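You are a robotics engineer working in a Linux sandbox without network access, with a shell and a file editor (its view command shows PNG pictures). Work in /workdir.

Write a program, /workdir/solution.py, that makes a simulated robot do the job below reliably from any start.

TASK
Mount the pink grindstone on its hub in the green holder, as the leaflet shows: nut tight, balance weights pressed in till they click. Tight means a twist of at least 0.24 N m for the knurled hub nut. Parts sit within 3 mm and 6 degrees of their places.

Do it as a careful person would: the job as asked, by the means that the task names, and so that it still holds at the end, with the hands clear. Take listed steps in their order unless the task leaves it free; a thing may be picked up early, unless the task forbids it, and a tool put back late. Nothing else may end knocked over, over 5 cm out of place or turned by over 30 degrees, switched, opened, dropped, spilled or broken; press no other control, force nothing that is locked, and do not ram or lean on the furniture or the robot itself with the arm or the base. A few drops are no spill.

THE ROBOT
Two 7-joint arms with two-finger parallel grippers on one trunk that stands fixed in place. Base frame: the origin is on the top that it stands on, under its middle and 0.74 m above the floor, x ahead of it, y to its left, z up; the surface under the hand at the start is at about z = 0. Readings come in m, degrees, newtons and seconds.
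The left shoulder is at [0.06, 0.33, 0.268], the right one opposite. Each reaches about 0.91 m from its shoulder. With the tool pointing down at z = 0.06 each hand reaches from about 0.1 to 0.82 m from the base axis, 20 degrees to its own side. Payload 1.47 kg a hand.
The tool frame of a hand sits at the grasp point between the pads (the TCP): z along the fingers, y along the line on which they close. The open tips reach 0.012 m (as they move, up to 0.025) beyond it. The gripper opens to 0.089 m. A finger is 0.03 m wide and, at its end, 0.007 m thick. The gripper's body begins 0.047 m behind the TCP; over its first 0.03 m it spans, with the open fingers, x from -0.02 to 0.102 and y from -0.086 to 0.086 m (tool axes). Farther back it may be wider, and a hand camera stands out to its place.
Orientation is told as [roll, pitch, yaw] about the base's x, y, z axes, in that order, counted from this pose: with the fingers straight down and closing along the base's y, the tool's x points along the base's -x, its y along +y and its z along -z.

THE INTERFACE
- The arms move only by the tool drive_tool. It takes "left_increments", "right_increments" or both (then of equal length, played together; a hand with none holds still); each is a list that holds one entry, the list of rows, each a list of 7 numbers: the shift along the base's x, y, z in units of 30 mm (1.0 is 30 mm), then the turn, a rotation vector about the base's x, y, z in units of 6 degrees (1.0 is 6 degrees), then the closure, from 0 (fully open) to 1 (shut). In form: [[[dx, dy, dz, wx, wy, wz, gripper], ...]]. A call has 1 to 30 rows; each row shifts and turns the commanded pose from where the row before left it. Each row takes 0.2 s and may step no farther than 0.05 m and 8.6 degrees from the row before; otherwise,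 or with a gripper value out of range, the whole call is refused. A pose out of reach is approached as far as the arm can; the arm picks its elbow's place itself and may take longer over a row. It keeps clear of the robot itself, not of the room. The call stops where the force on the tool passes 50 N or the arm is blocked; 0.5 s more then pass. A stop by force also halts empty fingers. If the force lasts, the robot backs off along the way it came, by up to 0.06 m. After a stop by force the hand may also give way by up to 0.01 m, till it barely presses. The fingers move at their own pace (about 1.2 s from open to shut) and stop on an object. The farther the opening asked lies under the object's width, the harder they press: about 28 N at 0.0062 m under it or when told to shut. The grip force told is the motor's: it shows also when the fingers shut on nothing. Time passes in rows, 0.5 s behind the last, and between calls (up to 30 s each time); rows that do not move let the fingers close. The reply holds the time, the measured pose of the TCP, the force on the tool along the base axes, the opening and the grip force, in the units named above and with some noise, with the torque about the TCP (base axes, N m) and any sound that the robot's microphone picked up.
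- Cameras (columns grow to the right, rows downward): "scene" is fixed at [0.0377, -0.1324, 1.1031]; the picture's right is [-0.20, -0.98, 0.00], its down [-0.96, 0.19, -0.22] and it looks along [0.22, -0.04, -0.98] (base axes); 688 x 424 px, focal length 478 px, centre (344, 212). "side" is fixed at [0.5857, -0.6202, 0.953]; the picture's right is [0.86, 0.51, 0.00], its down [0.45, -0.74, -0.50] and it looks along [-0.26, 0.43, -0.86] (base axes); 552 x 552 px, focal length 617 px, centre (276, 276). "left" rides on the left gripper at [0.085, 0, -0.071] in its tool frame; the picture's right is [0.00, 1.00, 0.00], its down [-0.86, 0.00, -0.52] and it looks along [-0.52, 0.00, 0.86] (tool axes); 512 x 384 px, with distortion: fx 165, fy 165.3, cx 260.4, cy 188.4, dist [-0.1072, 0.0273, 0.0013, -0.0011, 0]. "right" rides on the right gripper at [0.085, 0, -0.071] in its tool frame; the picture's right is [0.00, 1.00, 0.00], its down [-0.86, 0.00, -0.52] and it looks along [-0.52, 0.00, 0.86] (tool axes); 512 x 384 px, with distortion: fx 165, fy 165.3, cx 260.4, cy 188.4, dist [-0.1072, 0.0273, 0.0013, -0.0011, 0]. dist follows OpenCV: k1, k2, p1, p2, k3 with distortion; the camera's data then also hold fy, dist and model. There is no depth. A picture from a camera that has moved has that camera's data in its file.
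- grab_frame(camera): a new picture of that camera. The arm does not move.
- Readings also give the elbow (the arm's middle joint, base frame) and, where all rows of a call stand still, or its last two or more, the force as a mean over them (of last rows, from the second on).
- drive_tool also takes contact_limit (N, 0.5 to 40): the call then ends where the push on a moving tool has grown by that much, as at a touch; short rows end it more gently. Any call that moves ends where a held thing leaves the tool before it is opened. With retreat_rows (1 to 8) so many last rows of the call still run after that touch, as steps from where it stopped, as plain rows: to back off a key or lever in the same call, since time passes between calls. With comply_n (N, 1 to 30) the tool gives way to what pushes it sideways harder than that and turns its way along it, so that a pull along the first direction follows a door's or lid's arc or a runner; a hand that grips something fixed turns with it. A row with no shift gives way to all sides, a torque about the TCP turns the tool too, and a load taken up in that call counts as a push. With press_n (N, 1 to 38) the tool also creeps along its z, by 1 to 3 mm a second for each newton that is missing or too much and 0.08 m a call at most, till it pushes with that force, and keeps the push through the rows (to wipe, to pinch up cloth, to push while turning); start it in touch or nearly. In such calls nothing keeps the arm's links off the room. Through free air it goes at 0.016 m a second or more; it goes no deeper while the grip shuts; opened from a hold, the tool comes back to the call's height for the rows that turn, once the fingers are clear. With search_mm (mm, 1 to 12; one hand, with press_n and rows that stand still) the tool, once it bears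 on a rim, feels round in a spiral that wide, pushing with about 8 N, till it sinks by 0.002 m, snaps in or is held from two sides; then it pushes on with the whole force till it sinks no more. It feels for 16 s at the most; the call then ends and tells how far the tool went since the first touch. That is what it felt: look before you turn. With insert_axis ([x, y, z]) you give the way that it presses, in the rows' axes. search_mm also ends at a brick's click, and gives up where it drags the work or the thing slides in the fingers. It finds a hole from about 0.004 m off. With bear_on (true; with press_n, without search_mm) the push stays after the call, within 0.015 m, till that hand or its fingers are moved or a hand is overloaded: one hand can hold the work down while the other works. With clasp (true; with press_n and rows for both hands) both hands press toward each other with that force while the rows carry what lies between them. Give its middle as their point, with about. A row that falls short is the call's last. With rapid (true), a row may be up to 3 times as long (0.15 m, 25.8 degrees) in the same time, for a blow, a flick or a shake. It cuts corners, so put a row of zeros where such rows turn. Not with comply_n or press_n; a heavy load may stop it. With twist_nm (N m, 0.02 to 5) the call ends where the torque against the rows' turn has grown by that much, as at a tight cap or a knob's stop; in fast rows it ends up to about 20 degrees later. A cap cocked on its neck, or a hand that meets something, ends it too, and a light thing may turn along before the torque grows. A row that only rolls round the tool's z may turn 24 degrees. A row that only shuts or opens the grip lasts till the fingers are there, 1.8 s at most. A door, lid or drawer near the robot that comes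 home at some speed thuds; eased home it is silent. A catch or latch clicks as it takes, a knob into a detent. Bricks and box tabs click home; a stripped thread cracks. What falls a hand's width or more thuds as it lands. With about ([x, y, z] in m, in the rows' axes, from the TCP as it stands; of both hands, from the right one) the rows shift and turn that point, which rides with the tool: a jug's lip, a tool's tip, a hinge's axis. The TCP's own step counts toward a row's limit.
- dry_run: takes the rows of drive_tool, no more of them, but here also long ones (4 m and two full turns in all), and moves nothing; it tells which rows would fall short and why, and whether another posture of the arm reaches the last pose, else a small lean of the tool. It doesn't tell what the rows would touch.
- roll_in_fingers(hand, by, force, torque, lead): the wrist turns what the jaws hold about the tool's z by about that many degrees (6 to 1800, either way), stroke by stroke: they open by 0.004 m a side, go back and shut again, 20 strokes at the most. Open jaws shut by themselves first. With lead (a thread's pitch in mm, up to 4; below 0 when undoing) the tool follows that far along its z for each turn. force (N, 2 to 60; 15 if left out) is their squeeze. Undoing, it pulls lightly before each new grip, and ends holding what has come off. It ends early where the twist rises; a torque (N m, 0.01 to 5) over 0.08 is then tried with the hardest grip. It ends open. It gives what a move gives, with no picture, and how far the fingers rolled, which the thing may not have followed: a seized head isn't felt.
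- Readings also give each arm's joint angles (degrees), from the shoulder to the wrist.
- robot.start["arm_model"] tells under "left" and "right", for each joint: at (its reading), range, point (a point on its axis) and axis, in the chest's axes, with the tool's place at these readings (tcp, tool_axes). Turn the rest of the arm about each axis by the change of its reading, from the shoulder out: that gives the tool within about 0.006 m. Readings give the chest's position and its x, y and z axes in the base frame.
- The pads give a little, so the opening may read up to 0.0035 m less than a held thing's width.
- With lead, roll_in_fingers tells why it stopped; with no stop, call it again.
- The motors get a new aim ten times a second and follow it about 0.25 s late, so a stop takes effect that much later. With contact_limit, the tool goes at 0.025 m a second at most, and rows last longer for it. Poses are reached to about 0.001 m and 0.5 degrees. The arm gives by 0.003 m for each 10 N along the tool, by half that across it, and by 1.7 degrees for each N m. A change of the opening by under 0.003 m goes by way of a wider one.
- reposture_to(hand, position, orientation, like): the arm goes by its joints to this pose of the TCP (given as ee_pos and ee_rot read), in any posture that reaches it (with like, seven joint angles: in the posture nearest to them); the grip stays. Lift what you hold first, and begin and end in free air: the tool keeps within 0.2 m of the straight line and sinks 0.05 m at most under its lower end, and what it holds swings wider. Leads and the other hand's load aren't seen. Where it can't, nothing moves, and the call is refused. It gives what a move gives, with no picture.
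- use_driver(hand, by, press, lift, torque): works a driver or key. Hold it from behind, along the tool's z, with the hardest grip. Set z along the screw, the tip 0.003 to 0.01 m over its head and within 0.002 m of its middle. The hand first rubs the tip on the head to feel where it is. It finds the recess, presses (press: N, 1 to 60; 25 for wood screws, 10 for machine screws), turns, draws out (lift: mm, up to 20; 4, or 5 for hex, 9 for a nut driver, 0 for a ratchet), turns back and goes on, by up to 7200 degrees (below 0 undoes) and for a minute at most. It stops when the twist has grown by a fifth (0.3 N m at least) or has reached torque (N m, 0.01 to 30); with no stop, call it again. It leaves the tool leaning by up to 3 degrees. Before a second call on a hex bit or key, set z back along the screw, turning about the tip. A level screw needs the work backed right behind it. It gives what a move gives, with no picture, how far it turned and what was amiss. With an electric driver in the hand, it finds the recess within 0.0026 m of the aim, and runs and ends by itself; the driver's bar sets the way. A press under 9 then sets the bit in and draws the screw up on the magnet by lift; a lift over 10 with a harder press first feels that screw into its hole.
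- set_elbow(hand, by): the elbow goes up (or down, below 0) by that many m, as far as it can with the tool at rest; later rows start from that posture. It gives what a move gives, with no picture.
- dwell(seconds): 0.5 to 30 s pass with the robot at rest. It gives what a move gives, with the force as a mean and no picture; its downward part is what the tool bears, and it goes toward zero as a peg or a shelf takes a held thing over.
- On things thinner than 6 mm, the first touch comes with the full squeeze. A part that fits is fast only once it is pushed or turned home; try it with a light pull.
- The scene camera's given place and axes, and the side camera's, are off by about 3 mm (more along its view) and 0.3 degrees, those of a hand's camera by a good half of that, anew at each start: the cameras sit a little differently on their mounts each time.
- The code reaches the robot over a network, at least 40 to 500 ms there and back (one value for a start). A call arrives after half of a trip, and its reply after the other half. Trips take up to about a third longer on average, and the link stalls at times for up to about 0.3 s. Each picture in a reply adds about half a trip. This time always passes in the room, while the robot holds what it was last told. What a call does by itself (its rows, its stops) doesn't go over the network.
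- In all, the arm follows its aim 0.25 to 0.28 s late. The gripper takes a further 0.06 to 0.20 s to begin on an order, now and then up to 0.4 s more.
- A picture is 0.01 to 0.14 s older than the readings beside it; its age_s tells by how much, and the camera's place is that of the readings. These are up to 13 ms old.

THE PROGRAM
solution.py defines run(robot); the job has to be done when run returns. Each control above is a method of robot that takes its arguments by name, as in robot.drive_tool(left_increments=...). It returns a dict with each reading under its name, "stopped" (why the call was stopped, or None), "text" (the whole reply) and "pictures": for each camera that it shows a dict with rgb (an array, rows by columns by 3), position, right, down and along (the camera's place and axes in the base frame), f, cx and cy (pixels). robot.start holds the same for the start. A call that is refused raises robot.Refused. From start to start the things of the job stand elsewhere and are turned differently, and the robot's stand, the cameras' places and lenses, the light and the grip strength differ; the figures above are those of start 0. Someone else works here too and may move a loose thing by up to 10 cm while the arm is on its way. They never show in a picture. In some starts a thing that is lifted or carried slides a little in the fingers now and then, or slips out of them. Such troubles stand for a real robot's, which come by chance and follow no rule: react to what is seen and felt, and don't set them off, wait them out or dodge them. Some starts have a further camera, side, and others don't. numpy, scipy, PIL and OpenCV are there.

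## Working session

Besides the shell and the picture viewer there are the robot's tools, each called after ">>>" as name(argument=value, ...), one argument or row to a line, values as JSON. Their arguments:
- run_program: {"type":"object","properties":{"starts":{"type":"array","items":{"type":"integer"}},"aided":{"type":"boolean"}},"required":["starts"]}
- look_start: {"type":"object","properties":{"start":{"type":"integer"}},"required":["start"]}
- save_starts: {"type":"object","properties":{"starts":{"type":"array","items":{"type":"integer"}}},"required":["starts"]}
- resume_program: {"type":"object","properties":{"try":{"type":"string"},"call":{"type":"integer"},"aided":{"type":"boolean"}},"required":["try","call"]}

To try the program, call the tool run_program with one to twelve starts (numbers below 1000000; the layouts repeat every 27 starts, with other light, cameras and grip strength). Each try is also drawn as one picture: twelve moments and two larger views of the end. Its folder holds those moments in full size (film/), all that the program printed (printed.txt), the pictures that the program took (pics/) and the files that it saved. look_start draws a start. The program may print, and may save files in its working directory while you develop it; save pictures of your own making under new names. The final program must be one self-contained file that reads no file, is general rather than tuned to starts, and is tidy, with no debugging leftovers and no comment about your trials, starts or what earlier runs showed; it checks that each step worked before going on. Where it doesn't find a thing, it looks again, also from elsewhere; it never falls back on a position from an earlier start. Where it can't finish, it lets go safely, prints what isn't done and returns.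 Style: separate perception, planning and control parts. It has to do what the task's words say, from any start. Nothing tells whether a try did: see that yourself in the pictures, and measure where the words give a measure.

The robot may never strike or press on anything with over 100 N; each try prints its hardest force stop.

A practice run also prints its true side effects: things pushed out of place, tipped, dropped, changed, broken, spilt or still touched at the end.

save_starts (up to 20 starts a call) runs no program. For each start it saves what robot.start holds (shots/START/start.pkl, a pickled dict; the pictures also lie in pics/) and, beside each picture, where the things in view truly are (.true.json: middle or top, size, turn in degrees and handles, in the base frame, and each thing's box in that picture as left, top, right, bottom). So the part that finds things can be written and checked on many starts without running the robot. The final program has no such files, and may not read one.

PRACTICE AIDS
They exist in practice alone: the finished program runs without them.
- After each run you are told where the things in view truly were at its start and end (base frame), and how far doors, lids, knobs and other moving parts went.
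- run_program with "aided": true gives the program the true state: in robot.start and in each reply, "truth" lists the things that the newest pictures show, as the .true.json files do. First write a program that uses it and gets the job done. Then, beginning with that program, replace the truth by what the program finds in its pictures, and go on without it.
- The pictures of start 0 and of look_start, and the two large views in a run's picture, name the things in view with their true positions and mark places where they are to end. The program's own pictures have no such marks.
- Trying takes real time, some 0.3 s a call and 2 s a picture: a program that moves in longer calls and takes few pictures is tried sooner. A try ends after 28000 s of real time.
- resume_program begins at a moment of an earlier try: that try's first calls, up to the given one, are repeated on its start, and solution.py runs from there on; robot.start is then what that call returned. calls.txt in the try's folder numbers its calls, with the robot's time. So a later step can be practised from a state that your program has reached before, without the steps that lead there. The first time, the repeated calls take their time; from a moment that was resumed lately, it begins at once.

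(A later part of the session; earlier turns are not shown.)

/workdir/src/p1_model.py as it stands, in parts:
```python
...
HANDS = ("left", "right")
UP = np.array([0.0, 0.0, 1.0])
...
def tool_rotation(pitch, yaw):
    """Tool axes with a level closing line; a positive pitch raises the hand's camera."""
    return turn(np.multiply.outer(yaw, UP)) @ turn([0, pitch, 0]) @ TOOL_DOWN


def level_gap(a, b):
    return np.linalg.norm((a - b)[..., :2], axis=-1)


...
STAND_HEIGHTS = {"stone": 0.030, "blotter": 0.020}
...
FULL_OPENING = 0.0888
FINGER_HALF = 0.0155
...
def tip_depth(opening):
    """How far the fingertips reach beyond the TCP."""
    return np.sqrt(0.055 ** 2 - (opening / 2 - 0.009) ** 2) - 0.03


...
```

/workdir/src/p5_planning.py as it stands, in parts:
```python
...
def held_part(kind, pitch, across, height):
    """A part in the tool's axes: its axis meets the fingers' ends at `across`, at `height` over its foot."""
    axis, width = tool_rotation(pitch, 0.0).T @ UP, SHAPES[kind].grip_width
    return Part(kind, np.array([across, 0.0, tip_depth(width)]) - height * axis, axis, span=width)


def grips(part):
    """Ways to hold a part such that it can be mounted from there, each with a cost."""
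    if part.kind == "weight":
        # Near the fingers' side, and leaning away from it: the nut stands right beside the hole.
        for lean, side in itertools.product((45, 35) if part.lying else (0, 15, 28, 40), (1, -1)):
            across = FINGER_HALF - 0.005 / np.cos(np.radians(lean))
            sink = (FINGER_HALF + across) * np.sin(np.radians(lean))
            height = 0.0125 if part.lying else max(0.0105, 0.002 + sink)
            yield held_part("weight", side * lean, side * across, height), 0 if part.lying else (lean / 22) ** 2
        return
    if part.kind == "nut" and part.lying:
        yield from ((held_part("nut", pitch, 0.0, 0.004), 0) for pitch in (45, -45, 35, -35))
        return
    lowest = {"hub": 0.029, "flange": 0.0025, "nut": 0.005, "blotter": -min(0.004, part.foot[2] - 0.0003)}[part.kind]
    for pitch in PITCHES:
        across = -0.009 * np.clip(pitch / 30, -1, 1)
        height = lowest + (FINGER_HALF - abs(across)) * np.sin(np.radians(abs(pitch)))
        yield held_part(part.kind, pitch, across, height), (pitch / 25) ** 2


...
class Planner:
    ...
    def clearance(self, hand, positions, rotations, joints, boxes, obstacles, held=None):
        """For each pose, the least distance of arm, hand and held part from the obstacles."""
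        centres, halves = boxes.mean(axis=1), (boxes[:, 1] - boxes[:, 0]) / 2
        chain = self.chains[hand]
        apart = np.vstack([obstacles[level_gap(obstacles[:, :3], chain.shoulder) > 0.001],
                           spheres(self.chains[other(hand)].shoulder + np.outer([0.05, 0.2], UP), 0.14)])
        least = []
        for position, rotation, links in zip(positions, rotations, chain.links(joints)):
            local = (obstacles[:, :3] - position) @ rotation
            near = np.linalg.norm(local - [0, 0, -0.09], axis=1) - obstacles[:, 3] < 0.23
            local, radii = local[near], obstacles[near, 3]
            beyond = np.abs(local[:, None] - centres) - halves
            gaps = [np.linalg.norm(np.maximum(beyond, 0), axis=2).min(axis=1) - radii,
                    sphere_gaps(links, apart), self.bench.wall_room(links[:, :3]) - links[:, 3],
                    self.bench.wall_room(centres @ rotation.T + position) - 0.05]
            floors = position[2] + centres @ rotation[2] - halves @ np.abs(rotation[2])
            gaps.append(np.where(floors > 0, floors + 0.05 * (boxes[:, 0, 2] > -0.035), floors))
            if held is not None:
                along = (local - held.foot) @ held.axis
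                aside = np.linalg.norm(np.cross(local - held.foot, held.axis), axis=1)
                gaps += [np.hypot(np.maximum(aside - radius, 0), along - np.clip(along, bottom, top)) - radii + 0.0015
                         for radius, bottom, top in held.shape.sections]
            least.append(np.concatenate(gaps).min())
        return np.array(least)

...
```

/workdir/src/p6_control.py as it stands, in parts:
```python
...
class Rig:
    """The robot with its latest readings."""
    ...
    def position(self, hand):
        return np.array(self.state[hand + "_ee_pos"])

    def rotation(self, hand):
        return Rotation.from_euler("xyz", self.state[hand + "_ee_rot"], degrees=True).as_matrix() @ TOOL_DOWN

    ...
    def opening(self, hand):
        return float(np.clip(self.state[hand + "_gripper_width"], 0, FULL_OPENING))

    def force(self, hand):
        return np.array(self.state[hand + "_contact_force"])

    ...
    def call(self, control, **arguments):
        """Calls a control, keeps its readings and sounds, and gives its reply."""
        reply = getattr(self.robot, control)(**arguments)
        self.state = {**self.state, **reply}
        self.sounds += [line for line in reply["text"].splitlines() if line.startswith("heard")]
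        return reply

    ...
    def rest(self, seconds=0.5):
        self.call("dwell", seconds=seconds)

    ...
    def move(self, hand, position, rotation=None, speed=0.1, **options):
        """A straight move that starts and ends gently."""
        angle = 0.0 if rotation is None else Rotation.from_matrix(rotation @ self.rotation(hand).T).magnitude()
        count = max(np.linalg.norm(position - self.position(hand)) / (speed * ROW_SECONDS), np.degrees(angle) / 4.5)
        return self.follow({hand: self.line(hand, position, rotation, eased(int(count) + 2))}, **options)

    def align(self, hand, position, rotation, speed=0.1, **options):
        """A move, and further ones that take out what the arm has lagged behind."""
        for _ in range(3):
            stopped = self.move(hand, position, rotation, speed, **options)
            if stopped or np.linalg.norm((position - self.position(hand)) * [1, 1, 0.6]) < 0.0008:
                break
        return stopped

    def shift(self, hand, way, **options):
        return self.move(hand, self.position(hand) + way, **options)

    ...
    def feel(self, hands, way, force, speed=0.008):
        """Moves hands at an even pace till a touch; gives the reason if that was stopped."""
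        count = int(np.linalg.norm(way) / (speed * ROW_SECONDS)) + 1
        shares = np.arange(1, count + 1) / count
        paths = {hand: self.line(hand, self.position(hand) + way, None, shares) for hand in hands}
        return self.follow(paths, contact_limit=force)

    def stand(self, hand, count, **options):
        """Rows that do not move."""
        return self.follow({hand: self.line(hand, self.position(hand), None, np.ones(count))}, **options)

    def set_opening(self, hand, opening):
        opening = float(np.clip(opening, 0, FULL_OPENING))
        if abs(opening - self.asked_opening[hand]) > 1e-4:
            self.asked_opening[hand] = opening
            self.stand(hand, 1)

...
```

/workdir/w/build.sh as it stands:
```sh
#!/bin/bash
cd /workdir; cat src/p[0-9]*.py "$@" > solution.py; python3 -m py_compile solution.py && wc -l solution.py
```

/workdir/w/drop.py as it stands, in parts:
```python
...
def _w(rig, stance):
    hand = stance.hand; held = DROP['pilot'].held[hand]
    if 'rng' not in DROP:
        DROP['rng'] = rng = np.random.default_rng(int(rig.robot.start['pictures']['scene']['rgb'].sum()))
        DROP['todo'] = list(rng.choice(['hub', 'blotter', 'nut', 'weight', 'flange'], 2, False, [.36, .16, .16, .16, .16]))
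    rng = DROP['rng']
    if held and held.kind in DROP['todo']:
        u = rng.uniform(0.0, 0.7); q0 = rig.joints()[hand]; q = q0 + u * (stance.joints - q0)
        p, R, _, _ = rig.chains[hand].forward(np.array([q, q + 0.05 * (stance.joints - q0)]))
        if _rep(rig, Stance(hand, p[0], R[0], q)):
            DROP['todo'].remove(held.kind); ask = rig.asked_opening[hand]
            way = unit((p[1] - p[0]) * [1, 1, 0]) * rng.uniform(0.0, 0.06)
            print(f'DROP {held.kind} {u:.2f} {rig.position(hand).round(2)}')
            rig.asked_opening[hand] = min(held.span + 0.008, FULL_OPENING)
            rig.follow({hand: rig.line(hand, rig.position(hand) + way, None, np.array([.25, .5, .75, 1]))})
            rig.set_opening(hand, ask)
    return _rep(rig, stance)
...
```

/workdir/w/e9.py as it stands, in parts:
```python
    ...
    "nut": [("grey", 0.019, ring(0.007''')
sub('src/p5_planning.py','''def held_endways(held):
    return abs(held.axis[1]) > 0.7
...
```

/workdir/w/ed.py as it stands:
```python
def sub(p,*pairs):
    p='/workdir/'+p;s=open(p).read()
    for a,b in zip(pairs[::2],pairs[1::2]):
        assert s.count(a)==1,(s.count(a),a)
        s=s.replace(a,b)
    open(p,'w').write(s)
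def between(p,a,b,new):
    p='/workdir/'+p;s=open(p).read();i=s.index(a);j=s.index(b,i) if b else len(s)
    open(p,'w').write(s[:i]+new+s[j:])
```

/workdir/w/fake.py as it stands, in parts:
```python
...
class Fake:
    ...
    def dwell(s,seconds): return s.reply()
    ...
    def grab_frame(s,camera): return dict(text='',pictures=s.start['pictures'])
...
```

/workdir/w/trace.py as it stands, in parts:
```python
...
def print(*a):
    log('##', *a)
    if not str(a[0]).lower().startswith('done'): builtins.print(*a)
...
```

```bash
cd /workdir; cat > w/x1.py <<'EOF'
def run(robot):
    S = dict(robot.start); rig = Rig.__new__(Rig); rig.robot = robot; rig.sounds = []; rig.state = robot.dwell(seconds=0.5)
    rig.asked_opening = {h: rig.opening(h) for h in HANDS}; h = 'right'
    def true(near):
        T = [np.array(t['centre']) for t in robot.grab_frame(camera=h)['truth'] if 'card' in t['name']]
        return min(T, key=lambda c: level_gap(c, near))
    c = true(rig.position(h)); R = rig.rotation(h)
    def st(): return f"z{rig.position(h)[2]*1000:.1f} F{rig.force(h)[2]} w{rig.opening(h)*1000:.1f}/{rig.state[h+'_gripper_force']}"
    for press, w, slow in [(p, w, s) for p in (0, 4, 12) for w, s in ((0.0565, 0), (0.055, 0), (0.055, 1), (0.050, 0))]:
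        rig.set_opening(h, 0.064)
        rig.align(h, c * [1, 1, 0] + 0.025 * UP, R, speed=0.025)
        rig.feel([h], -0.008 * UP, 2.5, speed=0.004); rig.rest(); o = [st()]
        z = rig.position(h)[2]
        if press: rig.stand(h, 8, press_n=press); o.append(st())
        if slow:
            rows = [[0, 0, 0, 0, 0, 0, 1 - x / FULL_OPENING] for x in np.linspace(0.0605, w, 12)]
            rig.call('drive_tool', right_increments=[rows], **(dict(press_n=press) if press else {})); rig.asked_opening[h] = w
        else:
            rig.asked_opening[h] = w; rig.stand(h, 3, **(dict(press_n=press) if press else {}))
        o.append(st()); rig.shift(h, 0.012 * UP, speed=0.02); o.append(st()); c2 = true(c)
        print(press, w, slow, '|', ' | '.join(o), 'UP' if c2[2] > 0.005 else 'no')
        if c2[2] > 0.005: rig.shift(h, -0.009 * UP, speed=0.02)
        rig.set_opening(h, 0.07); c = true(c)
EOF
w/build.sh w/x1.py
```

```text
2380 solution.py
```

>>> resume_program(
  try="025_start59",
  call=158,
  aided=true,
)

```text
start 59: the program ran to its end; ended at 501 s after 129 calls; force stops 0; side effects: none; picture: runs/026_start59/film.png
truly, at the start (base frame, m): wheel hub middle [0.256, -0.047, 0.035], turned -19.0 degrees; blue card blotter middle [0.171, 0.128, 0.021], turned -73.0 degrees; pink grindstone middle [0.563, -0.324, 0.038], turned -17.0 degrees; blue card blotter middle [0.198, 0.036, 0.021], turned -73.0 degrees; outer flange middle [0.122, -0.032, 0.006], turned -5.0 degrees; knurled hub nut middle [0.19, -0.123, 0.01], turned 6.0 degrees; brass balance weight middle [0.494, -0.129, 0.012], turned -71.0 degrees; brass balance weight middle [0.343, -0.047, 0.012], turned -32.0 degrees; brass balance weight middle [0.412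, -0.073, 0.012], turned 11.0 degrees; leaflet middle [0.587, 0.044, 0.133], turned -47.0 degrees; weight block middle [0.47, -0.393, 0.007], turned -45.0 degrees; wheel rest middle [0.563, -0.324, 0.019], turned -17.0 degrees; blotter board middle [0.185, 0.082, 0.013], turned -73.0 degrees
truly, at the end (base frame, m): wheel hub middle [0.357, -0.174, 0.066], turned -46.0 degrees; blue card blotter middle [0.252, 0.072, 0.001], turned -86.0 degrees; pink grindstone middle [0.563, -0.324, 0.038], turned -17.0 degrees; blue card blotter middle [0.198, 0.036, 0.021], turned -73.0 degrees; outer flange middle [0.122, -0.032, 0.006], turned -5.0 degrees; knurled hub nut middle [0.19, -0.123, 0.01], turned 6.0 degrees; brass balance weight middle [0.494, -0.129, 0.012], turned -71.0 degrees; brass balance weight middle [0.343, -0.047, 0.012], turned -32.0 degrees; brass balance weight middle [0.412, -0.073, 0.012], turned 11.0 degrees; blotter board middle [0.185, 0.082, 0.013], turned -73.0 degrees; leaflet middle [0.587, 0.044, 0.133], turned -47.0 degrees
0 0.0565 0 | z20.3 F-0.3 w64.0/0.2 | z22.1 F4.8 w56.3/1.7 | z32.5 F0.1 w56.3/0.0 no
0 0.055 0 | z20.1 F0.0 w64.3/0.1 | z23.5 F6.0 w54.0/2.5 | z25.9 F0.1 w54.8/0.1 no
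0 0.055 1 | z20.0 F1.5 w64.4/0.0 | z22.5 F4.9 w55.6/1.8 | z32.9 F-0.1 w54.9/0.0 no
0 0.05 0 | z20.3 F0.2 w63.8/0.1 | z24.3 F8.3 w50.4/2.9 | z25.0 F-0.8 w49.8/0.1 no
4 0.0565 0 | z20.1 F-0.2 w64.4/0.3 | z19.9 F4.6 w64.6/0.7 | z21.7 F3.5 w57.1/0.7 | z32.8 F0.3 w56.7/0.1 no
4 0.055 0 | z20.2 F0.7 w63.8/0.2 | z20.2 F2.9 w63.8/0.0 | z23.3 F4.1 w54.5/1.6 | z26.1 F-0.6 w57.6/0.0 no
4 0.055 1 | z20.4 F0.2 w63.6/0.2 | z20.1 F5.2 w64.2/1.1 | z22.9 F5.5 w55.3/2.1 | z32.2 F0.1 w54.9/0.1 no
4 0.05 0 | z20.3 F-0.3 w63.9/0.2 | z20.2 F4.0 w63.9/0.7 | z24.7 F3.3 w48.4/0.5 | z24.6 F-0.1 w53.1/0.1 no
12 0.0565 0 | z20.4 F-0.1 w64.7/0.6 | z20.0 F14.0 w64.8/5.0 | z22.0 F8.9 w57.5/2.3 | z22.8 F1.6 w56.5/0.1 no
12 0.055 0 | z20.3 F0.3 w64.5/0.1 | z19.9 F12.8 w64.5/4.1 | z21.7 F11.0 w55.9/4.3 | z25.0 F0.1 w54.5/0.2 no
12 0.055 1 | z20.3 F0.4 w64.3/0.1 | z19.2 F9.1 w65.3/2.8 | z21.4 F0.1 w58.9/0.1 | z32.9 F-0.7 w54.2/0.1 no
12 0.05 0 | z20.5 F0.3 w64.3/0.0 | z19.7 F12.4 w65.3/3.9 | z23.7 F6.4 w49.4/1.2 | z24.4 F0.1 w49.4/0.2 no
```

```bash
cd /workdir; cat > w/x1.py <<'EOF'
def run(robot):
    S = dict(robot.start); rig = Rig.__new__(Rig); rig.robot = robot; rig.sounds = []; rig.state = robot.dwell(seconds=0.5)
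    rig.asked_opening = {h: rig.opening(h) for h in HANDS}; h = 'right'
    def true(near):
        T = [t for t in robot.grab_frame(camera=h)['truth'] if 'card' in t['name']]
        t = min(T, key=lambda t: level_gap(np.array(t['centre']), near)); return np.array(t['centre']), t['tilt']
    c, _ = true(rig.position(h))
    def st(): return f"z{(rig.position(h) + rig.rotation(h) @ [-FINGER_HALF, 0, tip_depth(rig.opening(h))])[2]*1000:.1f} F{rig.force(h)[2]} w{rig.opening(h)*1000:.1f}/{rig.state[h+'_gripper_force']}"
    for pitch, w in [(p, w) for p in (8, 20, 35, 45, 55) for w in (0.056, 0.055, 0.053)]:
        R = tool_rotation(pitch, 15.0); corner = R @ [-FINGER_HALF, 0, tip_depth(0.058)]
        rig.set_opening(h, 0.063)
        rig.move(h, c * [1, 1, 0] + 0.02 * UP - corner, R, contact_limit=8)
        rig.align(h, c * [1, 1, 0] + 0.004 * UP - corner, R, speed=0.025, contact_limit=8)
        rig.feel([h], -0.008 * UP, 2.5, speed=0.004); rig.rest(); o = [st()]
        rig.set_opening(h, w)
        o.append(st()); rig.shift(h, 0.012 * UP, speed=0.02); o.append(st()); c2, tilt = true(c)
        print(pitch, w, '|', ' | '.join(o), f'UP {tilt}' if c2[2] > 0.005 else 'no')
        if c2[2] > 0.005: rig.shift(h, -0.009 * UP, speed=0.02)
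        rig.set_opening(h, 0.07); c, _ = true(c)
EOF
w/build.sh w/x1.py
```

```text
2376 solution.py
```

>>> resume_program(
  try="025_start59",
  call=158,
  aided=true,
)

```text
start 59: the program ran to its end; ended at 569 s after 178 calls; force stops 0; side effects: none; picture: runs/027_start59/film.png
truly, at the start (base frame, m): wheel hub middle [0.256, -0.047, 0.035], turned -19.0 degrees; blue card blotter middle [0.171, 0.128, 0.021], turned -73.0 degrees; pink grindstone middle [0.563, -0.324, 0.038], turned -17.0 degrees; blue card blotter middle [0.198, 0.036, 0.021], turned -73.0 degrees; outer flange middle [0.122, -0.032, 0.006], turned -5.0 degrees; knurled hub nut middle [0.19, -0.123, 0.01], turned 6.0 degrees; brass balance weight middle [0.494, -0.129, 0.012], turned -71.0 degrees; brass balance weight middle [0.343, -0.047, 0.012], turned -32.0 degrees; brass balance weight middle [0.412, -0.073, 0.012], turned 11.0 degrees; leaflet middle [0.587, 0.044, 0.133], turned -47.0 degrees; weight block middle [0.47, -0.393, 0.007], turned -45.0 degrees; wheel rest middle [0.563, -0.324, 0.019], turned -17.0 degrees; blotter board middle [0.185, 0.082, 0.013], turned -73.0 degrees
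truly, at the end (base frame, m): wheel hub middle [0.357, -0.174, 0.066], turned -46.0 degrees; blue card blotter middle [0.249, 0.052, 0.001], turned -86.0 degrees; pink grindstone middle [0.563, -0.324, 0.038], turned -17.0 degrees; blue card blotter middle [0.19, 0.039, 0.021], turned -76.0 degrees; outer flange middle [0.122, -0.032, 0.006], turned -5.0 degrees; knurled hub nut middle [0.19, -0.123, 0.01], turned 6.0 degrees; brass balance weight middle [0.494, -0.129, 0.012], turned -71.0 degrees; brass balance weight middle [0.343, -0.047, 0.012], turned -32.0 degrees; brass balance weight middle [0.412, -0.073, 0.012], turned 11.0 degrees; blotter board middle [0.179, 0.085, 0.013], turned -77.0 degrees; leaflet middle [0.588, 0.045, 0.133], turned -47.0 degrees
8 0.056 | z0.2 F1.2 w62.5/0.1 | z0.1 F3.0 w56.4/0.8 | z11.4 F0.5 w56.1/0.1 no
8 0.055 | z0.2 F0.7 w63.2/0.4 | z-0.0 F3.4 w56.2/2.1 | z11.3 F-0.3 w55.2/0.0 no
8 0.053 | z4.1 F0.1 w63.4/0.3 | z4.0 F3.4 w53.5/0.4 | z14.5 F0.2 w53.1/0.0 no
20 0.056 | z0.2 F0.1 w63.8/0.1 | z0.3 F3.1 w55.9/4.2 | z11.1 F0.0 w55.9/3.9 UP 0
20 0.055 | z0.0 F-0.2 w63.4/0.4 | z0.2 F3.2 w55.9/1.1 | z11.3 F0.0 w55.9/0.8 UP 1
20 0.053 | z0.6 F0.6 w62.7/0.0 | z0.5 F2.5 w55.5/5.5 | z11.2 F-0.5 w53.9/1.8 UP 0
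35 0.056 | z-0.1 F0.1 w62.2/0.3 | z-0.1 F2.7 w57.0/1.1 | z11.0 F-0.4 w56.5/0.0 no
35 0.055 | z-0.3 F-0.1 w62.6/0.0 | z-0.1 F2.7 w56.2/3.0 | z11.6 F0.0 w56.2/3.1 UP 0
35 0.053 | z0.3 F-0.8 w63.3/0.0 | z0.3 F4.4 w55.9/7.6 | z12.0 F0.0 w55.9/7.4 UP 0
45 0.056 | z-0.2 F0.3 w63.3/0.1 | z-0.2 F2.4 w56.3/0.5 | z11.0 F1.1 w56.2/0.0 no
45 0.055 | z-0.2 F0.1 w63.1/0.0 | z-0.1 F2.0 w56.0/2.0 | z11.5 F-1.0 w56.0/1.3 UP 0
45 0.053 | z0.1 F-0.5 w62.8/0.1 | z-0.0 F3.4 w56.2/8.1 | z11.9 F-0.4 w56.2/7.7 UP 0
55 0.056 | z-0.1 F-0.2 w63.1/0.0 | z-0.1 F2.5 w57.0/1.2 | z10.7 F0.0 w56.6/0.1 no
55 0.055 | z-0.2 F-0.1 w62.6/0.1 | z-0.3 F2.1 w56.0/3.5 | z11.2 F-0.3 w56.0/3.8 UP 0
55 0.053 | z-0.2 F-0.3 w62.8/0.1 | z-0.3 F1.8 w56.0/10.3 | z12.1 F-0.2 w56.0/9.9 UP 0
```

```bash
cd /workdir/w; cat > e12.py <<'EOF'
from ed import *
sub('src/p5_planning.py','''    lowest = {"hub"''','''    if part.kind == "blotter" and part.lean < 8 and abs(part.foot[2] - STAND_HEIGHTS["blotter"]) > 0.004:
        # The pads ride over card that lies flat; the fingers' bare corners, which stand farther apart, catch its edge.
        for pitch in (35, -35, 45, 25, -25):
            held = held_part("blotter", pitch, -np.sign(pitch) * FINGER_HALF, -0.0005)
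            yield replace(held, span=held.span - 0.002), float(abs(pitch) < 30)
        return
    lowest = {"hub"''','''            gaps.append(np.where(floors > 0, floors + 0.05 * (boxes[:, 0, 2] > -0.035), floors))
''','''            may_touch = (boxes[:, 0, 2] > -0.035) & (floors > -0.0015)
            gaps.append(floors + 0.05 * may_touch)
''')
EOF
python3 e12.py; cd ..; sed -i 's/\[.36, .16, .16, .16, .16\]/[.2, .35, .15, .15, .15]/; s/uniform(0.0, 0.7)/uniform(0.0, 1.0)/' w/drop.py; w/build.sh w/dbg.py w/trace.py w/drop.py; python3 -c "import solution"
```

```text
2492 solution.py
```

>>> run_program(
  starts=[59,60,65,67,69,70,71,72],
  aided=true,
)

```text
start 59: the program ran to its end; ended at 1104 s after 514 calls; force stops 0; side effects: none; picture: runs/028_start59/film.png
truly, at the start (base frame, m): wheel hub middle [0.256, -0.047, 0.035], turned -19.0 degrees; blue card blotter middle [0.171, 0.128, 0.021], turned -73.0 degrees; pink grindstone middle [0.563, -0.324, 0.038], turned -17.0 degrees; blue card blotter middle [0.198, 0.036, 0.021], turned -73.0 degrees; outer flange middle [0.122, -0.032, 0.006], turned -5.0 degrees; knurled hub nut middle [0.19, -0.123, 0.01], turned 6.0 degrees; brass balance weight middle [0.494, -0.129, 0.012], turned -71.0 degrees; brass balance weight middle [0.343, -0.047, 0.012], turned -32.0 degrees; brass balance weight middle [0.412, -0.073, 0.012], turned 11.0 degrees; leaflet middle [0.587, 0.044, 0.133], turned -47.0 degrees; weight block middle [0.47, -0.393, 0.007], turned -45.0 degrees; wheel rest middle [0.563, -0.324, 0.019], turned -17.0 degrees; blotter board middle [0.185, 0.082, 0.013], turned -73.0 degrees
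truly, at the end (base frame, m): wheel hub middle [0.357, -0.173, 0.066], turned 133.0 degrees; blue card blotter middle [0.357, -0.174, 0.056], turned -73.0 degrees; pink grindstone middle [0.357, -0.173, 0.065], turned -30.0 degrees; blue card blotter middle [0.357, -0.174, 0.073], turned -90.0 degrees; outer flange middle [0.357, -0.173, 0.08], turned 42.0 degrees; knurled hub nut middle [0.357, -0.173, 0.095], turned 19.0 degrees; brass balance weight middle [0.336, -0.178, 0.091], turned 76.0 degrees; brass balance weight middle [0.364, -0.152, 0.091], turned -49.0 degrees; brass balance weight middle [0.372, -0.189, 0.091], turned -96.0 degrees; blotter board middle [0.185, 0.082, 0.013], turned -73.0 degrees; weight block middle [0.47, -0.393, 0.007], turned -45.0 degrees
DROP hub 0.07 [ 0.26 -0.06  0.18]
Setback: the hub slipped out of the left hand.
Setback: the hub is no longer where it was seen.
DROP blotter 0.32 [0.27 0.04 0.15]
Setback: the blotter slipped out of the right hand.

start 60: the program ran to its end; ended at 1181 s after 506 calls; force stops 0; side effects: none; picture: runs/028_start60/film.png
truly, at the start (base frame, m): wheel hub middle [0.443, -0.076, 0.035], turned 82.0 degrees; blue card blotter middle [0.289, 0.267, 0.021], turned -123.0 degrees; pink grindstone middle [0.406, -0.228, 0.038], turned -92.0 degrees; blue card blotter middle [0.237, 0.187, 0.021], turned -123.0 degrees; outer flange middle [0.381, 0.051, 0.006], turned 39.0 degrees; knurled hub nut middle [0.221, -0.203, 0.01], turned 10.0 degrees; brass balance weight middle [0.153, -0.167, 0.012], turned 49.0 degrees; brass balance weight middle [0.304, -0.345, 0.012], turned -87.0 degrees; brass balance weight middle [0.191, -0.088, 0.012], turned 72.0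 degrees; leaflet middle [0.64, -0.025, 0.133], turned -92.0 degrees; wheel rest middle [0.406, -0.228, 0.019], turned -92.0 degrees; weight block middle [0.255, -0.31, 0.007], turned -90.0 degrees; blotter board middle [0.263, 0.227, 0.013], turned -123.0 degrees
truly, at the end (base frame, m): wheel hub middle [0.33, -0.075, 0.066], turned 88.0 degrees; blue card blotter middle [0.33, -0.075, 0.056], turned -164.0 degrees; pink grindstone middle [0.33, -0.075, 0.065], turned -83.0 degrees; blue card blotter middle [0.33, -0.075, 0.073], turned -152.0 degrees; outer flange middle [0.33, -0.075, 0.08], turned -133.0 degrees; knurled hub nut middle [0.33, -0.075, 0.095], turned -23.0 degrees; brass balance weight middle [0.153, -0.167, 0.012], turned 49.0 degrees; brass balance weight middle [0.304, -0.345, 0.012], turned -87.0 degrees; brass balance weight middle [0.191, -0.088, 0.012], turned 72.0 degrees; blotter board middle [0.263, 0.227, 0.013], turned -123.0 degrees; weight block middle [0.255, -0.31, 0.007], turned -90.0 degrees; wheel rest middle [0.406, -0.228, 0.019], turned -92.0 degrees; black crate middle [0.67, -0.485, 0.052], turned -87.0 degrees
DROP blotter 0.38 [0.34 0.15 0.16]
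Setback: the blotter slipped out of the right hand.
Setback: the blotter slipped out of the right hand.
DROP flange 0.29 [0.37 0.01 0.15]
Setback: the flange slipped out of the left hand.
Setback: a weight nearby did not show where it was seen.
Stopped: 9 attempts have failed. Not done: nut tight, first weight in, second weight in, third weight in.

start 65: the program ran to its end; ended at 1336 s after 620 calls; force stops 0; side effects: none; picture: runs/028_start65/film.png
truly, at the start (base frame, m): wheel hub middle [0.285, 0.159, 0.035], turned -95.0 degrees; blue card blotter middle [0.225, 0.03, 0.021], turned -25.0 degrees; pink grindstone middle [0.565, -0.278, 0.038], turned -47.0 degrees; blue card blotter middle [0.312, -0.01, 0.021], turned -25.0 degrees; outer flange middle [0.236, -0.213, 0.006], turned 66.0 degrees; knurled hub nut middle [0.589, -0.396, 0.01], turned -125.0 degrees; brass balance weight middle [0.194, -0.158, 0.012], turned 142.0 degrees; brass balance weight middle [0.457, -0.556, 0.012], turned -136.0 degrees; brass balance weight middle [0.316, -0.391, 0.012], turned 146.0 degrees; leaflet middle [0.581, 0.042, 0.133], turned -39.0 degrees; blotter board middle [0.269, 0.01, 0.013], turned -25.0 degrees; weight block middle [0.47, -0.393, 0.007], turned -45.0 degrees; wheel rest middle [0.565, -0.278, 0.019], turned -47.0 degrees
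truly, at the end (base frame, m): wheel hub middle [0.357, -0.173, 0.066], turned -137.0 degrees; blue card blotter middle [0.357, -0.174, 0.056], turned -43.0 degrees; pink grindstone middle [0.357, -0.174, 0.065], turned -53.0 degrees; blue card blotter middle [0.357, -0.173, 0.073], turned -32.0 degrees; outer flange middle [0.357, -0.174, 0.08], turned 77.0 degrees; knurled hub nut middle [0.357, -0.173, 0.095], turned -141.0 degrees; brass balance weight middle [0.379, -0.178, 0.091], turned 129.0 degrees; brass balance weight middle [0.351, -0.153, 0.091], turned -42.0 degrees; brass balance weight middle [0.029, -0.066, 0.006], turned 94.0 degrees; blotter board middle [0.269, 0.01, 0.013], turned -25.0 degrees; weight block middle [0.47, -0.393, 0.007], turned -45.0 degrees; leaflet middle [0.581, 0.042, 0.133], turned -39.0 degrees
DROP hub 0.23 [0.33 0.08 0.19]
Setback: the hub slipped out of the right hand.
DROP blotter 0.81 [ 0.35 -0.14  0.14]
Setback: the blotter slipped out of the left hand.
Setback: the weight is no longer where it was seen.
Setback: the weight first had to be moved to where there is more room.
Setback: the weight first had to be moved to where there is more room.
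Setback: the weight first had to be moved to where there is more room.
Setback: the weight slipped out of the left hand.
Setback: no hand can take up the weight at [ 0.382 -0.115  0.006].
Setback: no hand can take up the weight at [ 0.381 -0.179  0.084].
Setback: no hand can take up the weight at [ 0.411 -0.141  0.006].
Setback: no hand can take up the weight at [ 0.35  -0.152  0.084].
Stopped: 9 attempts have failed. Not done: third weight in.

start 67: the program ran to its end; ended at 471 s after 223 calls; force stops 0; side effects: none; picture: runs/028_start67/film.png
truly, at the start (base frame, m): wheel hub middle [0.285, 0.4, 0.035], turned -32.0 degrees; blue card blotter middle [0.405, 0.295, 0.021], turned -83.0 degrees; pink grindstone middle [0.343, -0.242, 0.038], turned -78.0 degrees; blue card blotter middle [0.416, 0.199, 0.021], turned -83.0 degrees; outer flange middle [0.269, 0.156, 0.006], turned -163.0 degrees; knurled hub nut middle [0.22, -0.008, 0.01], turned -92.0 degrees; brass balance weight middle [0.206, -0.311, 0.012], turned -134.0 degrees; brass balance weight middle [0.294, -0.4, 0.012], turned -115.0 degrees; brass balance weight middle [0.417, -0.047, 0.012], turned -124.0 degrees; wheel rest middle [0.343, -0.242, 0.019], turned -78.0 degrees; weight block middle [0.255, -0.31, 0.007], turned -90.0 degrees; leaflet middle [0.575, 0.047, 0.133], turned -90.0 degrees; blotter board middle [0.411, 0.247, 0.013], turned -83.0 degrees; black crate middle [0.67, -0.485, 0.052], turned -87.0 degrees
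truly, at the end (base frame, m): wheel hub middle [0.33, -0.075, 0.066], turned -90.0 degrees; blue card blotter middle [0.33, -0.075, 0.056], turned -128.0 degrees; pink grindstone middle [0.343, -0.242, 0.038], turned -78.0 degrees; blue card blotter middle [0.364, -0.017, 0.012], turned -84.0 degrees; outer flange middle [0.269, 0.156, 0.006], turned -163.0 degrees; knurled hub nut middle [0.22, -0.008, 0.01], turned -92.0 degrees; brass balance weight middle [0.206, -0.311, 0.012], turned -134.0 degrees; brass balance weight middle [0.294, -0.4, 0.012], turned -115.0 degrees; brass balance weight middle [0.417, -0.047, 0.012], turned -124.0 degrees; weight block middle [0.255, -0.31, 0.007], turned -90.0 degrees; wheel rest middle [0.343, -0.242, 0.019], turned -78.0 degrees
DROP blotter 0.80 [ 0.36 -0.02  0.16]
Setback: the blotter slipped out of the right hand.
Setback: no hand can take up the blotter at [ 0.364 -0.017  0.013].
Setback: no hand can take up the blotter at [ 0.363 -0.017  0.011].
Setback: no hand can take up the blotter at [ 0.363 -0.017  0.012].
Setback: no hand can take up the blotter at [ 0.363 -0.017  0.011].
Setback: no hand can take up the blotter at [ 0.363 -0.017  0.011].
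Setback: no hand can take up the blotter at [ 0.363 -0.017  0.011].
Setback: no hand can take up the blotter at [ 0.363 -0.017  0.011].
Setback: no hand can take up the blotter at [ 0.363 -0.017  0.011].
Setback: no hand can take up the blotter at [ 0.363 -0.017  0.011].
Stopped: 9 attempts have failed. Not done: stone on, second blotter on, outer flange on, nut on the stud, nut tight, first weight in, second weight in, third weight in.

start 69: the program ran to its end; ended at 888 s after 461 calls; force stops 0; side effects: none; picture: runs/028_start69/film.png
truly, at the start (base frame, m): wheel hub middle [0.305, -0.002, 0.035], turned 6.0 degrees; blue card blotter middle [0.082, 0.075, 0.021], turned -27.0 degrees; pink grindstone middle [0.548, -0.29, 0.038], turned -61.0 degrees; blue card blotter middle [0.167, 0.032, 0.021], turned -27.0 degrees; outer flange middle [0.11, -0.092, 0.006], turned -161.0 degrees; knurled hub nut middle [0.274, -0.116, 0.01], turned 157.0 degrees; brass balance weight middle [0.49, -0.131, 0.012], turned 58.0 degrees; brass balance weight middle [0.265, -0.192, 0.012], turned -118.0 degrees; brass balance weight middle [0.42, -0.093, 0.012], turned 33.0 degrees; leaflet middle [0.553, 0.073, 0.133], turned -40.0 degrees; weight block middle [0.47, -0.393, 0.007], turned -45.0 degrees; blotter board middle [0.124, 0.054, 0.013], turned -27.0 degrees; wheel rest middle [0.548, -0.29, 0.019], turned -61.0 degrees
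truly, at the end (base frame, m): wheel hub middle [0.357, -0.173, 0.066], turned 45.0 degrees; blue card blotter middle [0.357, -0.173, 0.073], turned -2.0 degrees; pink grindstone middle [0.357, -0.174, 0.065], turned -69.0 degrees; blue card blotter middle [0.356, -0.173, 0.056], turned -86.0 degrees; outer flange middle [0.357, -0.173, 0.08], turned -160.0 degrees; knurled hub nut middle [0.357, -0.173, 0.095], turned 144.0 degrees; brass balance weight middle [0.379, -0.177, 0.091], turned 3.0 degrees; brass balance weight middle [0.35, -0.153, 0.091], turned 167.0 degrees; brass balance weight middle [0.343, -0.19, 0.091], turned -142.0 degrees; blotter board middle [0.124, 0.054, 0.013], turned -27.0 degrees; leaflet middle [0.553, 0.073, 0.133], turned -40.0 degrees
DROP blotter 0.05 [0.1  0.07 0.14]
Setback: the blotter slipped out of the right hand.
Setback: the flange slipped out of the left hand.
DROP flange 0.29 [ 0.17 -0.13  0.15]
Setback: the flange slipped out of the left hand.

start 70: the program ran to its end; ended at 732 s after 399 calls; force stops 0; side effects: none; picture: runs/028_start70/film.png
truly, at the start (base frame, m): wheel hub middle [0.306, 0.339, 0.035], turned 113.0 degrees; blue card blotter middle [0.245, 0.134, 0.021], turned -100.0 degrees; pink grindstone middle [0.345, -0.351, 0.038], turned -81.0 degrees; blue card blotter middle [0.229, 0.04, 0.021], turned -100.0 degrees; outer flange middle [0.361, 0.039, 0.006], turned -52.0 degrees; knurled hub nut middle [0.222, -0.241, 0.01], turned 68.0 degrees; brass balance weight middle [0.134, -0.491, 0.012], turned -173.0 degrees; brass balance weight middle [0.207, -0.03, 0.012], turned -173.0 degrees; brass balance weight middle [0.364, -0.119, 0.006], turned 90.0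 degrees; leaflet middle [0.531, -0.016, 0.133], turned -95.0 degrees; wheel rest middle [0.345, -0.351, 0.019], turned -81.0 degrees; weight block middle [0.205, -0.36, 0.007], turned -90.0 degrees; blotter board middle [0.237, 0.087, 0.013], turned -100.0 degrees
truly, at the end (base frame, m): wheel hub middle [0.28, -0.125, 0.066], turned 90.0 degrees; blue card blotter middle [0.287, -0.078, 0.023], turned -88.0 degrees; pink grindstone middle [0.28, -0.125, 0.065], turned -81.0 degrees; blue card blotter middle [0.28, -0.125, 0.056], turned -132.0 degrees; outer flange middle [0.361, 0.039, 0.006], turned -52.0 degrees; knurled hub nut middle [0.222, -0.241, 0.01], turned 68.0 degrees; brass balance weight middle [0.134, -0.491, 0.012], turned -173.0 degrees; brass balance weight middle [0.207, -0.03, 0.012], turned -173.0 degrees; brass balance weight middle [0.38, 0.277, 0.006], turned -180.0 degrees; black crate middle [0.62, -0.535, 0.052], turned -87.0 degrees; leaflet middle [0.531, -0.016, 0.133], turned -95.0 degrees; wheel rest middle [0.345, -0.351, 0.019], turned -81.0 degrees; blotter board middle [0.237, 0.087, 0.013], turned -100.0 degrees; weight block middle [0.205, -0.36, 0.007], turned -90.0 degrees
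DROP blotter 0.84 [ 0.29 -0.09  0.15]
Setback: the blotter slipped out of the right hand.
Stopped: no loose blotter is to be seen in a pose from which it can be mounted. Not done: second blotter on, outer flange on, nut on the stud, nut tight, first weight in, second weight in, third weight in.

start 71: the program ran to its end; ended at 1032 s after 638 calls; force stops 0; side effects: none; picture: runs/028_start71/film.png
truly, at the start (base frame, m): wheel hub middle [0.161, -0.083, 0.035], turned -50.0 degrees; blue card blotter middle [0.165, 0.151, 0.021], turned -49.0 degrees; pink grindstone middle [0.512, -0.32, 0.038], turned -65.0 degrees; blue card blotter middle [0.228, 0.079, 0.021], turned -49.0 degrees; outer flange middle [0.147, -0.198, 0.006], turned 57.0 degrees; knurled hub nut middle [0.459, -0.122, 0.01], turned -172.0 degrees; brass balance weight middle [0.257, -0.099, 0.012], turned -95.0 degrees; brass balance weight middle [0.402, -0.247, 0.012], turned -47.0 degrees; brass balance weight middle [0.352, -0.369, 0.012], turned 104.0 degrees; leaflet middle [0.475, 0.059, 0.133], turned -47.0 degrees; weight block middle [0.47, -0.392, 0.007], turned -45.0 degrees; wheel rest middle [0.512, -0.32, 0.019], turned -65.0 degrees; blotter board middle [0.197, 0.115, 0.013], turned -49.0 degrees
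truly, at the end (base frame, m): wheel hub middle [0.357, -0.173, 0.066], turned 136.0 degrees; blue card blotter middle [0.357, -0.173, 0.056], turned -124.0 degrees; pink grindstone middle [0.357, -0.173, 0.065], turned -58.0 degrees; blue card blotter middle [0.357, -0.173, 0.073], turned -124.0 degrees; outer flange middle [0.357, -0.173, 0.08], turned 39.0 degrees; knurled hub nut middle [0.357, -0.173, 0.095], turned 160.0 degrees; brass balance weight middle [0.336, -0.177, 0.091], turned -57.0 degrees; brass balance weight middle [0.402, -0.247, 0.012], turned -47.0 degrees; brass balance weight middle [0.365, -0.153, 0.091], turned 173.0 degrees; wheel rest middle [0.512, -0.32, 0.019], turned -64.0 degrees; weight block middle [0.47, -0.392, 0.007], turned -45.0 degrees; blotter board middle [0.197, 0.115, 0.013], turned -49.0 degrees; leaflet middle [0.475, 0.059, 0.133], turned -47.0 degrees; black crate middle [0.887, -0.223, 0.052], turned -42.0 degrees
DROP hub 0.01 [ 0.16 -0.08  0.18]
Setback: the hub slipped out of the left hand.
DROP blotter 0.62 [ 0.33 -0.04  0.15]
Setback: the blotter slipped out of the right hand.
Setback: the flange is no longer where it was seen.
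Setback: the weight is no longer where it was seen.
Setback: the weight is no longer where it was seen.
Setback: the weight is no longer where it was seen.
Setback: the weight is no longer where it was seen.
Setback: the weight is no longer where it was seen.
Setback: the weight is no longer where it was seen.
Setback: the weight is no longer where it was seen.
Setback: the weight is no longer where it was seen.
Setback: the weight is no longer where it was seen.
Stopped: 9 attempts have failed. Not done: third weight in.

start 72: the program ran to its end; ended at 763 s after 446 calls; force stops 0; side effects: none; picture: runs/028_start72/film.png
truly, at the start (base frame, m): wheel hub middle [0.313, -0.32, 0.035], turned -46.0 degrees; blue card blotter middle [0.208, -0.006, 0.021], turned -16.0 degrees; pink grindstone middle [0.534, -0.246, 0.038], turned -44.0 degrees; blue card blotter middle [0.3, -0.033, 0.021], turned -16.0 degrees; outer flange middle [0.133, -0.229, 0.006], turned 135.0 degrees; knurled hub nut middle [0.151, -0.094, 0.01], turned 153.0 degrees; brass balance weight middle [0.244, -0.328, 0.012], turned 167.0 degrees; brass balance weight middle [0.596, -0.332, 0.012], turned -72.0 degrees; brass balance weight middle [0.43, -0.286, 0.012], turned -158.0 degrees; leaflet middle [0.527, 0.059, 0.133], turned -44.0 degrees; weight block middle [0.47, -0.393, 0.007], turned -45.0 degrees; blotter board middle [0.254, -0.02, 0.013], turned -16.0 degrees; wheel rest middle [0.534, -0.246, 0.019], turned -44.0 degrees
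truly, at the end (base frame, m): wheel hub middle [0.357, -0.174, 0.066], turned -45.0 degrees; blue card blotter middle [0.357, -0.174, 0.073], turned -45.0 degrees; pink grindstone middle [0.357, -0.174, 0.065], turned -76.0 degrees; blue card blotter middle [0.358, -0.173, 0.056], turned -45.0 degrees; outer flange middle [0.343, -0.17, 0.096], turned 112.0 degrees; knurled hub nut middle [0.151, -0.094, 0.01], turned 153.0 degrees; brass balance weight middle [0.244, -0.328, 0.012], turned 167.0 degrees; brass balance weight middle [0.596, -0.332, 0.012], turned -72.0 degrees; brass balance weight middle [0.43, -0.286, 0.012], turned -158.0 degrees; wheel rest middle [0.534, -0.246, 0.019], turned -44.0 degrees; black crate middle [0.887, -0.223, 0.052], turned -42.0 degrees; weight block middle [0.47, -0.393, 0.007], turned -45.0 degrees; leaflet middle [0.527, 0.059, 0.133], turned -44.0 degrees; blotter board middle [0.254, -0.02, 0.013], turned -16.0 degrees
DROP blotter 0.99 [ 0.36 -0.17  0.14]
Setback: the blotter slipped out of the left hand.
DROP flange 0.94 [ 0.35 -0.17  0.15]
Setback: the flange slipped out of the right hand.
Stopped: no loose flange is to be seen in a pose from which it can be mounted. Not done: outer flange on, nut on the stud, nut tight, first weight in, second weight in, third weight in.
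```

```bash
cd /workdir; awk '/Done: second weight/{f=1} f' runs/028_start71/log.txt | grep -E 'FIT|>>|##|view' | grep -v "search_near$" | sed -E 's/ +/ /g' | cut -c1-150 | head -22; echo ======; awk '/Done: second weight/{f=1} f' runs/028_start65/log.txt | grep -E 'FIT|>>|##|HELD|heard|STOP|<< ins' | grep -v "search_near" | sed -E 's/ +/ /g' | cut -c1-170 | head -48
```

```text
## Done: second weight in.
>> grasp [weight [ 402.2 -247.6 0. ] ax [0. 0.]; right [ 427. -290. 155.] yaw -60 pitch 15 c0.9; weight [ 7.6 0. 35.1] ax [14.8 0. ]]
 view 107 right persist/mount_weight/fetch/take_up/grasp
 FIT confirm weight [ 402.3 -247.2 0. ] ax [0. 0.] s0.78 ERR [ 0.3 -0.2 -0.5] tilt 0 yaw -47.0
 view 108 right persist/mount_weight/fetch/take_up/grasp
 FIT confirm weight [ 402.3 -247.2 0. ] ax [0. 0.] s0.00 ERR [ 0.3 -0.2 -0.5] tilt 0 yaw -47.0
 FIT confirm weight [ 402.3 -247.2 0. ] ax [0. 0.] s0.00 ERR [ 0.3 -0.2 -0.5] tilt 0 yaw -47.0
>> search_near [[ 0.4023 -0.2472 0.0115]]
 view 109 right persist/mount_weight/fetch/take_up/grasp/expect/lose/search_for/search_near/look_from
 view 110 right persist/mount_weight/fetch/take_up/grasp/expect/lose/search_for/search_near/look_from
 view 111 right persist/mount_weight/fetch/take_up/grasp/expect/lose/search_for/search_near/look_from
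 FIT fit_fallen weight [ 467. -397. 6.] ax [50.6 26.8] s0.35 ERR [ 75.2 -144.7 -6. ] tilt 0 yaw -47.0
 FIT fit_fallen weight [ 500. -429.7 6. ] ax [46.8 33.1] s0.42 ERR [ 107.4 -176.1 -6. ] tilt 0 yaw -47.0
 FIT fit_fallen weight [ 435.4 -370.7 6. ] ax [-44.4 36.2] s0.28 ERR [ 24.5 -116.4 -6. ] tilt 0 yaw -47.0
 FIT fit_fallen weight [ 329.9 -183.1 79. ] ax [14.4 55.5] s0.44 ERR [ -3.2 5. -12. ] tilt 0 yaw -57.0
>> note [[weight [ 402.3 -247.8 0. ] ax [0. 0.]]]
## Setback: the weight is no longer where it was seen.
>> grasp [weight [ 402.3 -247.8 0. ] ax [0. 0.]; right [ 427. -291. 155.] yaw -60 pitch 15 c0.8; weight [ 7.6 0. 35.1] ax [14.8 0. ]]
 view 112 right persist/mount_weight/fetch/take_up/grasp
 FIT confirm weight [ 401.9 -247.2 0. ] ax [0. 0.] s0.79 ERR [-0.1 -0.2 -0.5] tilt 0 yaw -47.0
 view 113 right persist/mount_weight/fetch/take_up/grasp
 FIT confirm weight [ 401.9 -247.2 0. ] ax [0. 0.] s0.00 ERR [-0.1 -0.2 -0.5] tilt 0 yaw -47.0
======
## Done: second weight in.
>> grasp [weight [ 316.1 -390.4 0. ] ax [0. 0.]; right [ 325. -385. 158.] yaw 30 pitch 0 c0.2; weight [10.5 0. 35.4] ax [0. 0.]]
 FIT confirm weight [ 316.3 -391.1 0. ] ax [0. 0.] s0.82 ERR [ 0.3 -0.1 -0.5] tilt 0 yaw 146.0
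 FIT confirm weight [ 315.9 -393.8 0. ] ax [0. 0.] s0.10 ERR [-41.1 77.2 5.5] tilt 90 yaw -153.0
 FIT confirm weight [ 315.9 -393.8 0. ] ax [0. 0.] s0.10 ERR [-41.1 77.2 5.5] tilt 90 yaw -153.0
 FIT fit_fallen weight [ 362.7 -481.1 6. ] ax [-26.6 50.8] s0.70 ERR [ 0.4 0.1 -0. ] tilt 90 yaw -153.0
>> note [[weight [ 362.7 -481.1 6. ] ax [-26.6 50.8]]]
## Setback: the weight is no longer where it was seen.
>> set_aside [weight [ 362.7 -481.1 6. ] ax [-26.6 50.8]]
>> grasp [weight [ 362.7 -481.1 6. ] ax [-26.6 50.8]; right [ 356. -468. 143.] yaw -62 pitch -0 c2.8; weight [-14.5 0. 20.4] ax [57.3 0. ]]
 FIT confirm weight [ 362.2 -480.8 6. ] ax [-26.8 50.7] s0.68 ERR [-0.2 0.4 -0. ] tilt 90 yaw -153.0
 FIT confirm weight [ 362.5 -480.5 6. ] ax [-25.9 51.1] s0.73 ERR [ 0.3 0.8 -0. ] tilt 90 yaw -153.0
 FIT check_grip weight [ 193.3 -110.6 123.2] ax [40.4 40.6] s0.56 ERR [0.4 0.5 0.2] tilt 90 yaw 134.0
 HELD weight moved [0. 0. 0.] pitch 90.0 -> 90.0 before: ERR [0.4 0.5 0.2] tilt 90 yaw 134.0
 1009.5 drive r contact_limit=3 [ 204.4 -101. 25.9] [0.1, 0.2, -134.9] F [0.2, -0.5, -0.7] Mz 0.0 w 0.0117 22.2 STOP stopped in row 6 (right hand): the force on the tool 
>> release [right]
 FIT confirm weight [ 194.2 -111.5 6. ] ax [40.7 40.3] s0.69 ERR [0.4 0.6 0. ] tilt 90 yaw 135.0
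## Setback: the weight first had to be moved to where there is more room.
>> set_aside [weight [ 194.2 -111.5 6. ] ax [40.7 40.3]]
>> grasp [weight [ 194.2 -111.5 6. ] ax [40.7 40.3]; left [223. -83. 147.] yaw 45 pitch 15 c3.0; weight [ 3.5 0. 25.4] ax [-55.3 0. ]]
 FIT confirm weight [ 193.8 -112.3 6. ] ax [40.4 40.6] s0.65 ERR [-0.1 -0.1 0. ] tilt 90 yaw 135.0
 FIT confirm weight [ 193.8 -112.1 6. ] ax [40.3 40.7] s0.69 ERR [-0.1 0. 0. ] tilt 90 yaw 135.0
 FIT check_grip weight [ 136.5 -159.5 123.3] ax [57.3 0.1] s0.56 ERR [0. 0.6 0.3] tilt 90 yaw 90.0
 HELD weight moved [-0. -0. 0.] pitch -74.9 -> -74.9 before: ERR [0. 0.6 0.3] tilt 90 yaw 90.0
 1069.8 drive l contact_limit=3 [ 117.5 -159.5 29.2] [-0.1, 15.1, 0.1] F [-0.3, -0.9, 0.6] Mz -0.02 w 0.0115 17.7 STOP stopped in row 6 (left hand): the force on the tool
>> release [left]
 FIT confirm weight [ 107.2 -160. 6. ] ax [57.3 1.1] s0.69 ERR [-0.3 -0.8 -0. ] tilt 90 yaw 90.0
## Setback: the weight first had to be moved to where there is more room.
>> set_aside [weight [ 107.2 -160. 6. ] ax [57.3 1.1]]
>> grasp [weight [ 107.2 -160. 6. ] ax [57.3 1.1]; left [ 148. -159. 147.] yaw -179 pitch -15 c2.9; weight [-3.5 0. 25.4] ax [55.3 0. ]]
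 FIT confirm weight [ 107.7 -159.5 6. ] ax [57.3 -0.1] s0.75 ERR [ 0.2 -0.5 -0. ] tilt 90 yaw 90.0
 FIT confirm weight [ 108.4 -159.2 6. ] ax [57.3 -0. ] s0.81 ERR [ 0.9 -0.2 -0. ] tilt 90 yaw 90.0
 FIT check_grip weight [165.1 -74.4 122.9] ax [57.3 0.1] s0.63 ERR [ 1.6 -0.4 -0.1] tilt 90 yaw 90.0
 HELD weight moved [-0. 0. -0.] pitch 75.0 -> 75.0 before: ERR [ 1.6 -0.4 -0.1] tilt 90 yaw 90.0
 1125.7 drive l contact_limit=3 [145.4 -74.5 29.6] [0.0, -15.1, -179.9] F [-0.1, -0.5, 0.4] Mz -0.02 w 0.0117 22.1 STOP stopped in row 6 (left hand): the force on the too
>> release [left]
 FIT confirm weight [134.3 -74.2 6. ] ax [57.3 -0.6] s0.75 ERR [ 0.8 -0.3 -0. ] tilt 90 yaw 90.0
## Setback: the weight first had to be moved to where there is more room.
>> set_aside [weight [134.3 -74.2 6. ] ax [57.3 -0.6]]
>> grasp [weight [134.3 -74.2 6. ] ax [57.3 -0.6]; left [149. -74. 143.] yaw 179 pitch -0 c2.7; weight [-14.5 0. 20.4] ax [57.3 0. ]]
 FIT confirm weight [134.5 -74.4 6. ] ax [57.3 -0.2] s0.75 ERR [ 1. -0.4 -0. ] tilt 90 yaw 90.0
 FIT confirm weight [134.3 -74.6 6. ] ax [57.3 0.8] s0.80 ERR [ 0.8 -0.5 -0. ] tilt 90 yaw 90.0
 1169.0 drive l [147.7 -74.2 143.3] [0.3, -0.2, 179.6] F [0.2, 0.2, -0.1] Mz 0.02 w 0.002 0.0 STOP stopped in row 8 (left hand): the held thing left the tool; the command
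## Setback: the weight slipped out of the left hand.
>> release [left]
 FIT fit_fallen weight [ 18.4 -67.4 6. ] ax [57.1 4.6] s0.71 ERR [ 0.8 -0.5 0. ] tilt 90 yaw 94.0
 FIT fit_fallen weight [312.2 -26.1 6. ] ax [-20.1 53.6] s0.34 ERR [-42.9 137.7 -85. ] tilt 0 yaw -42.0
>> note [[]]
```

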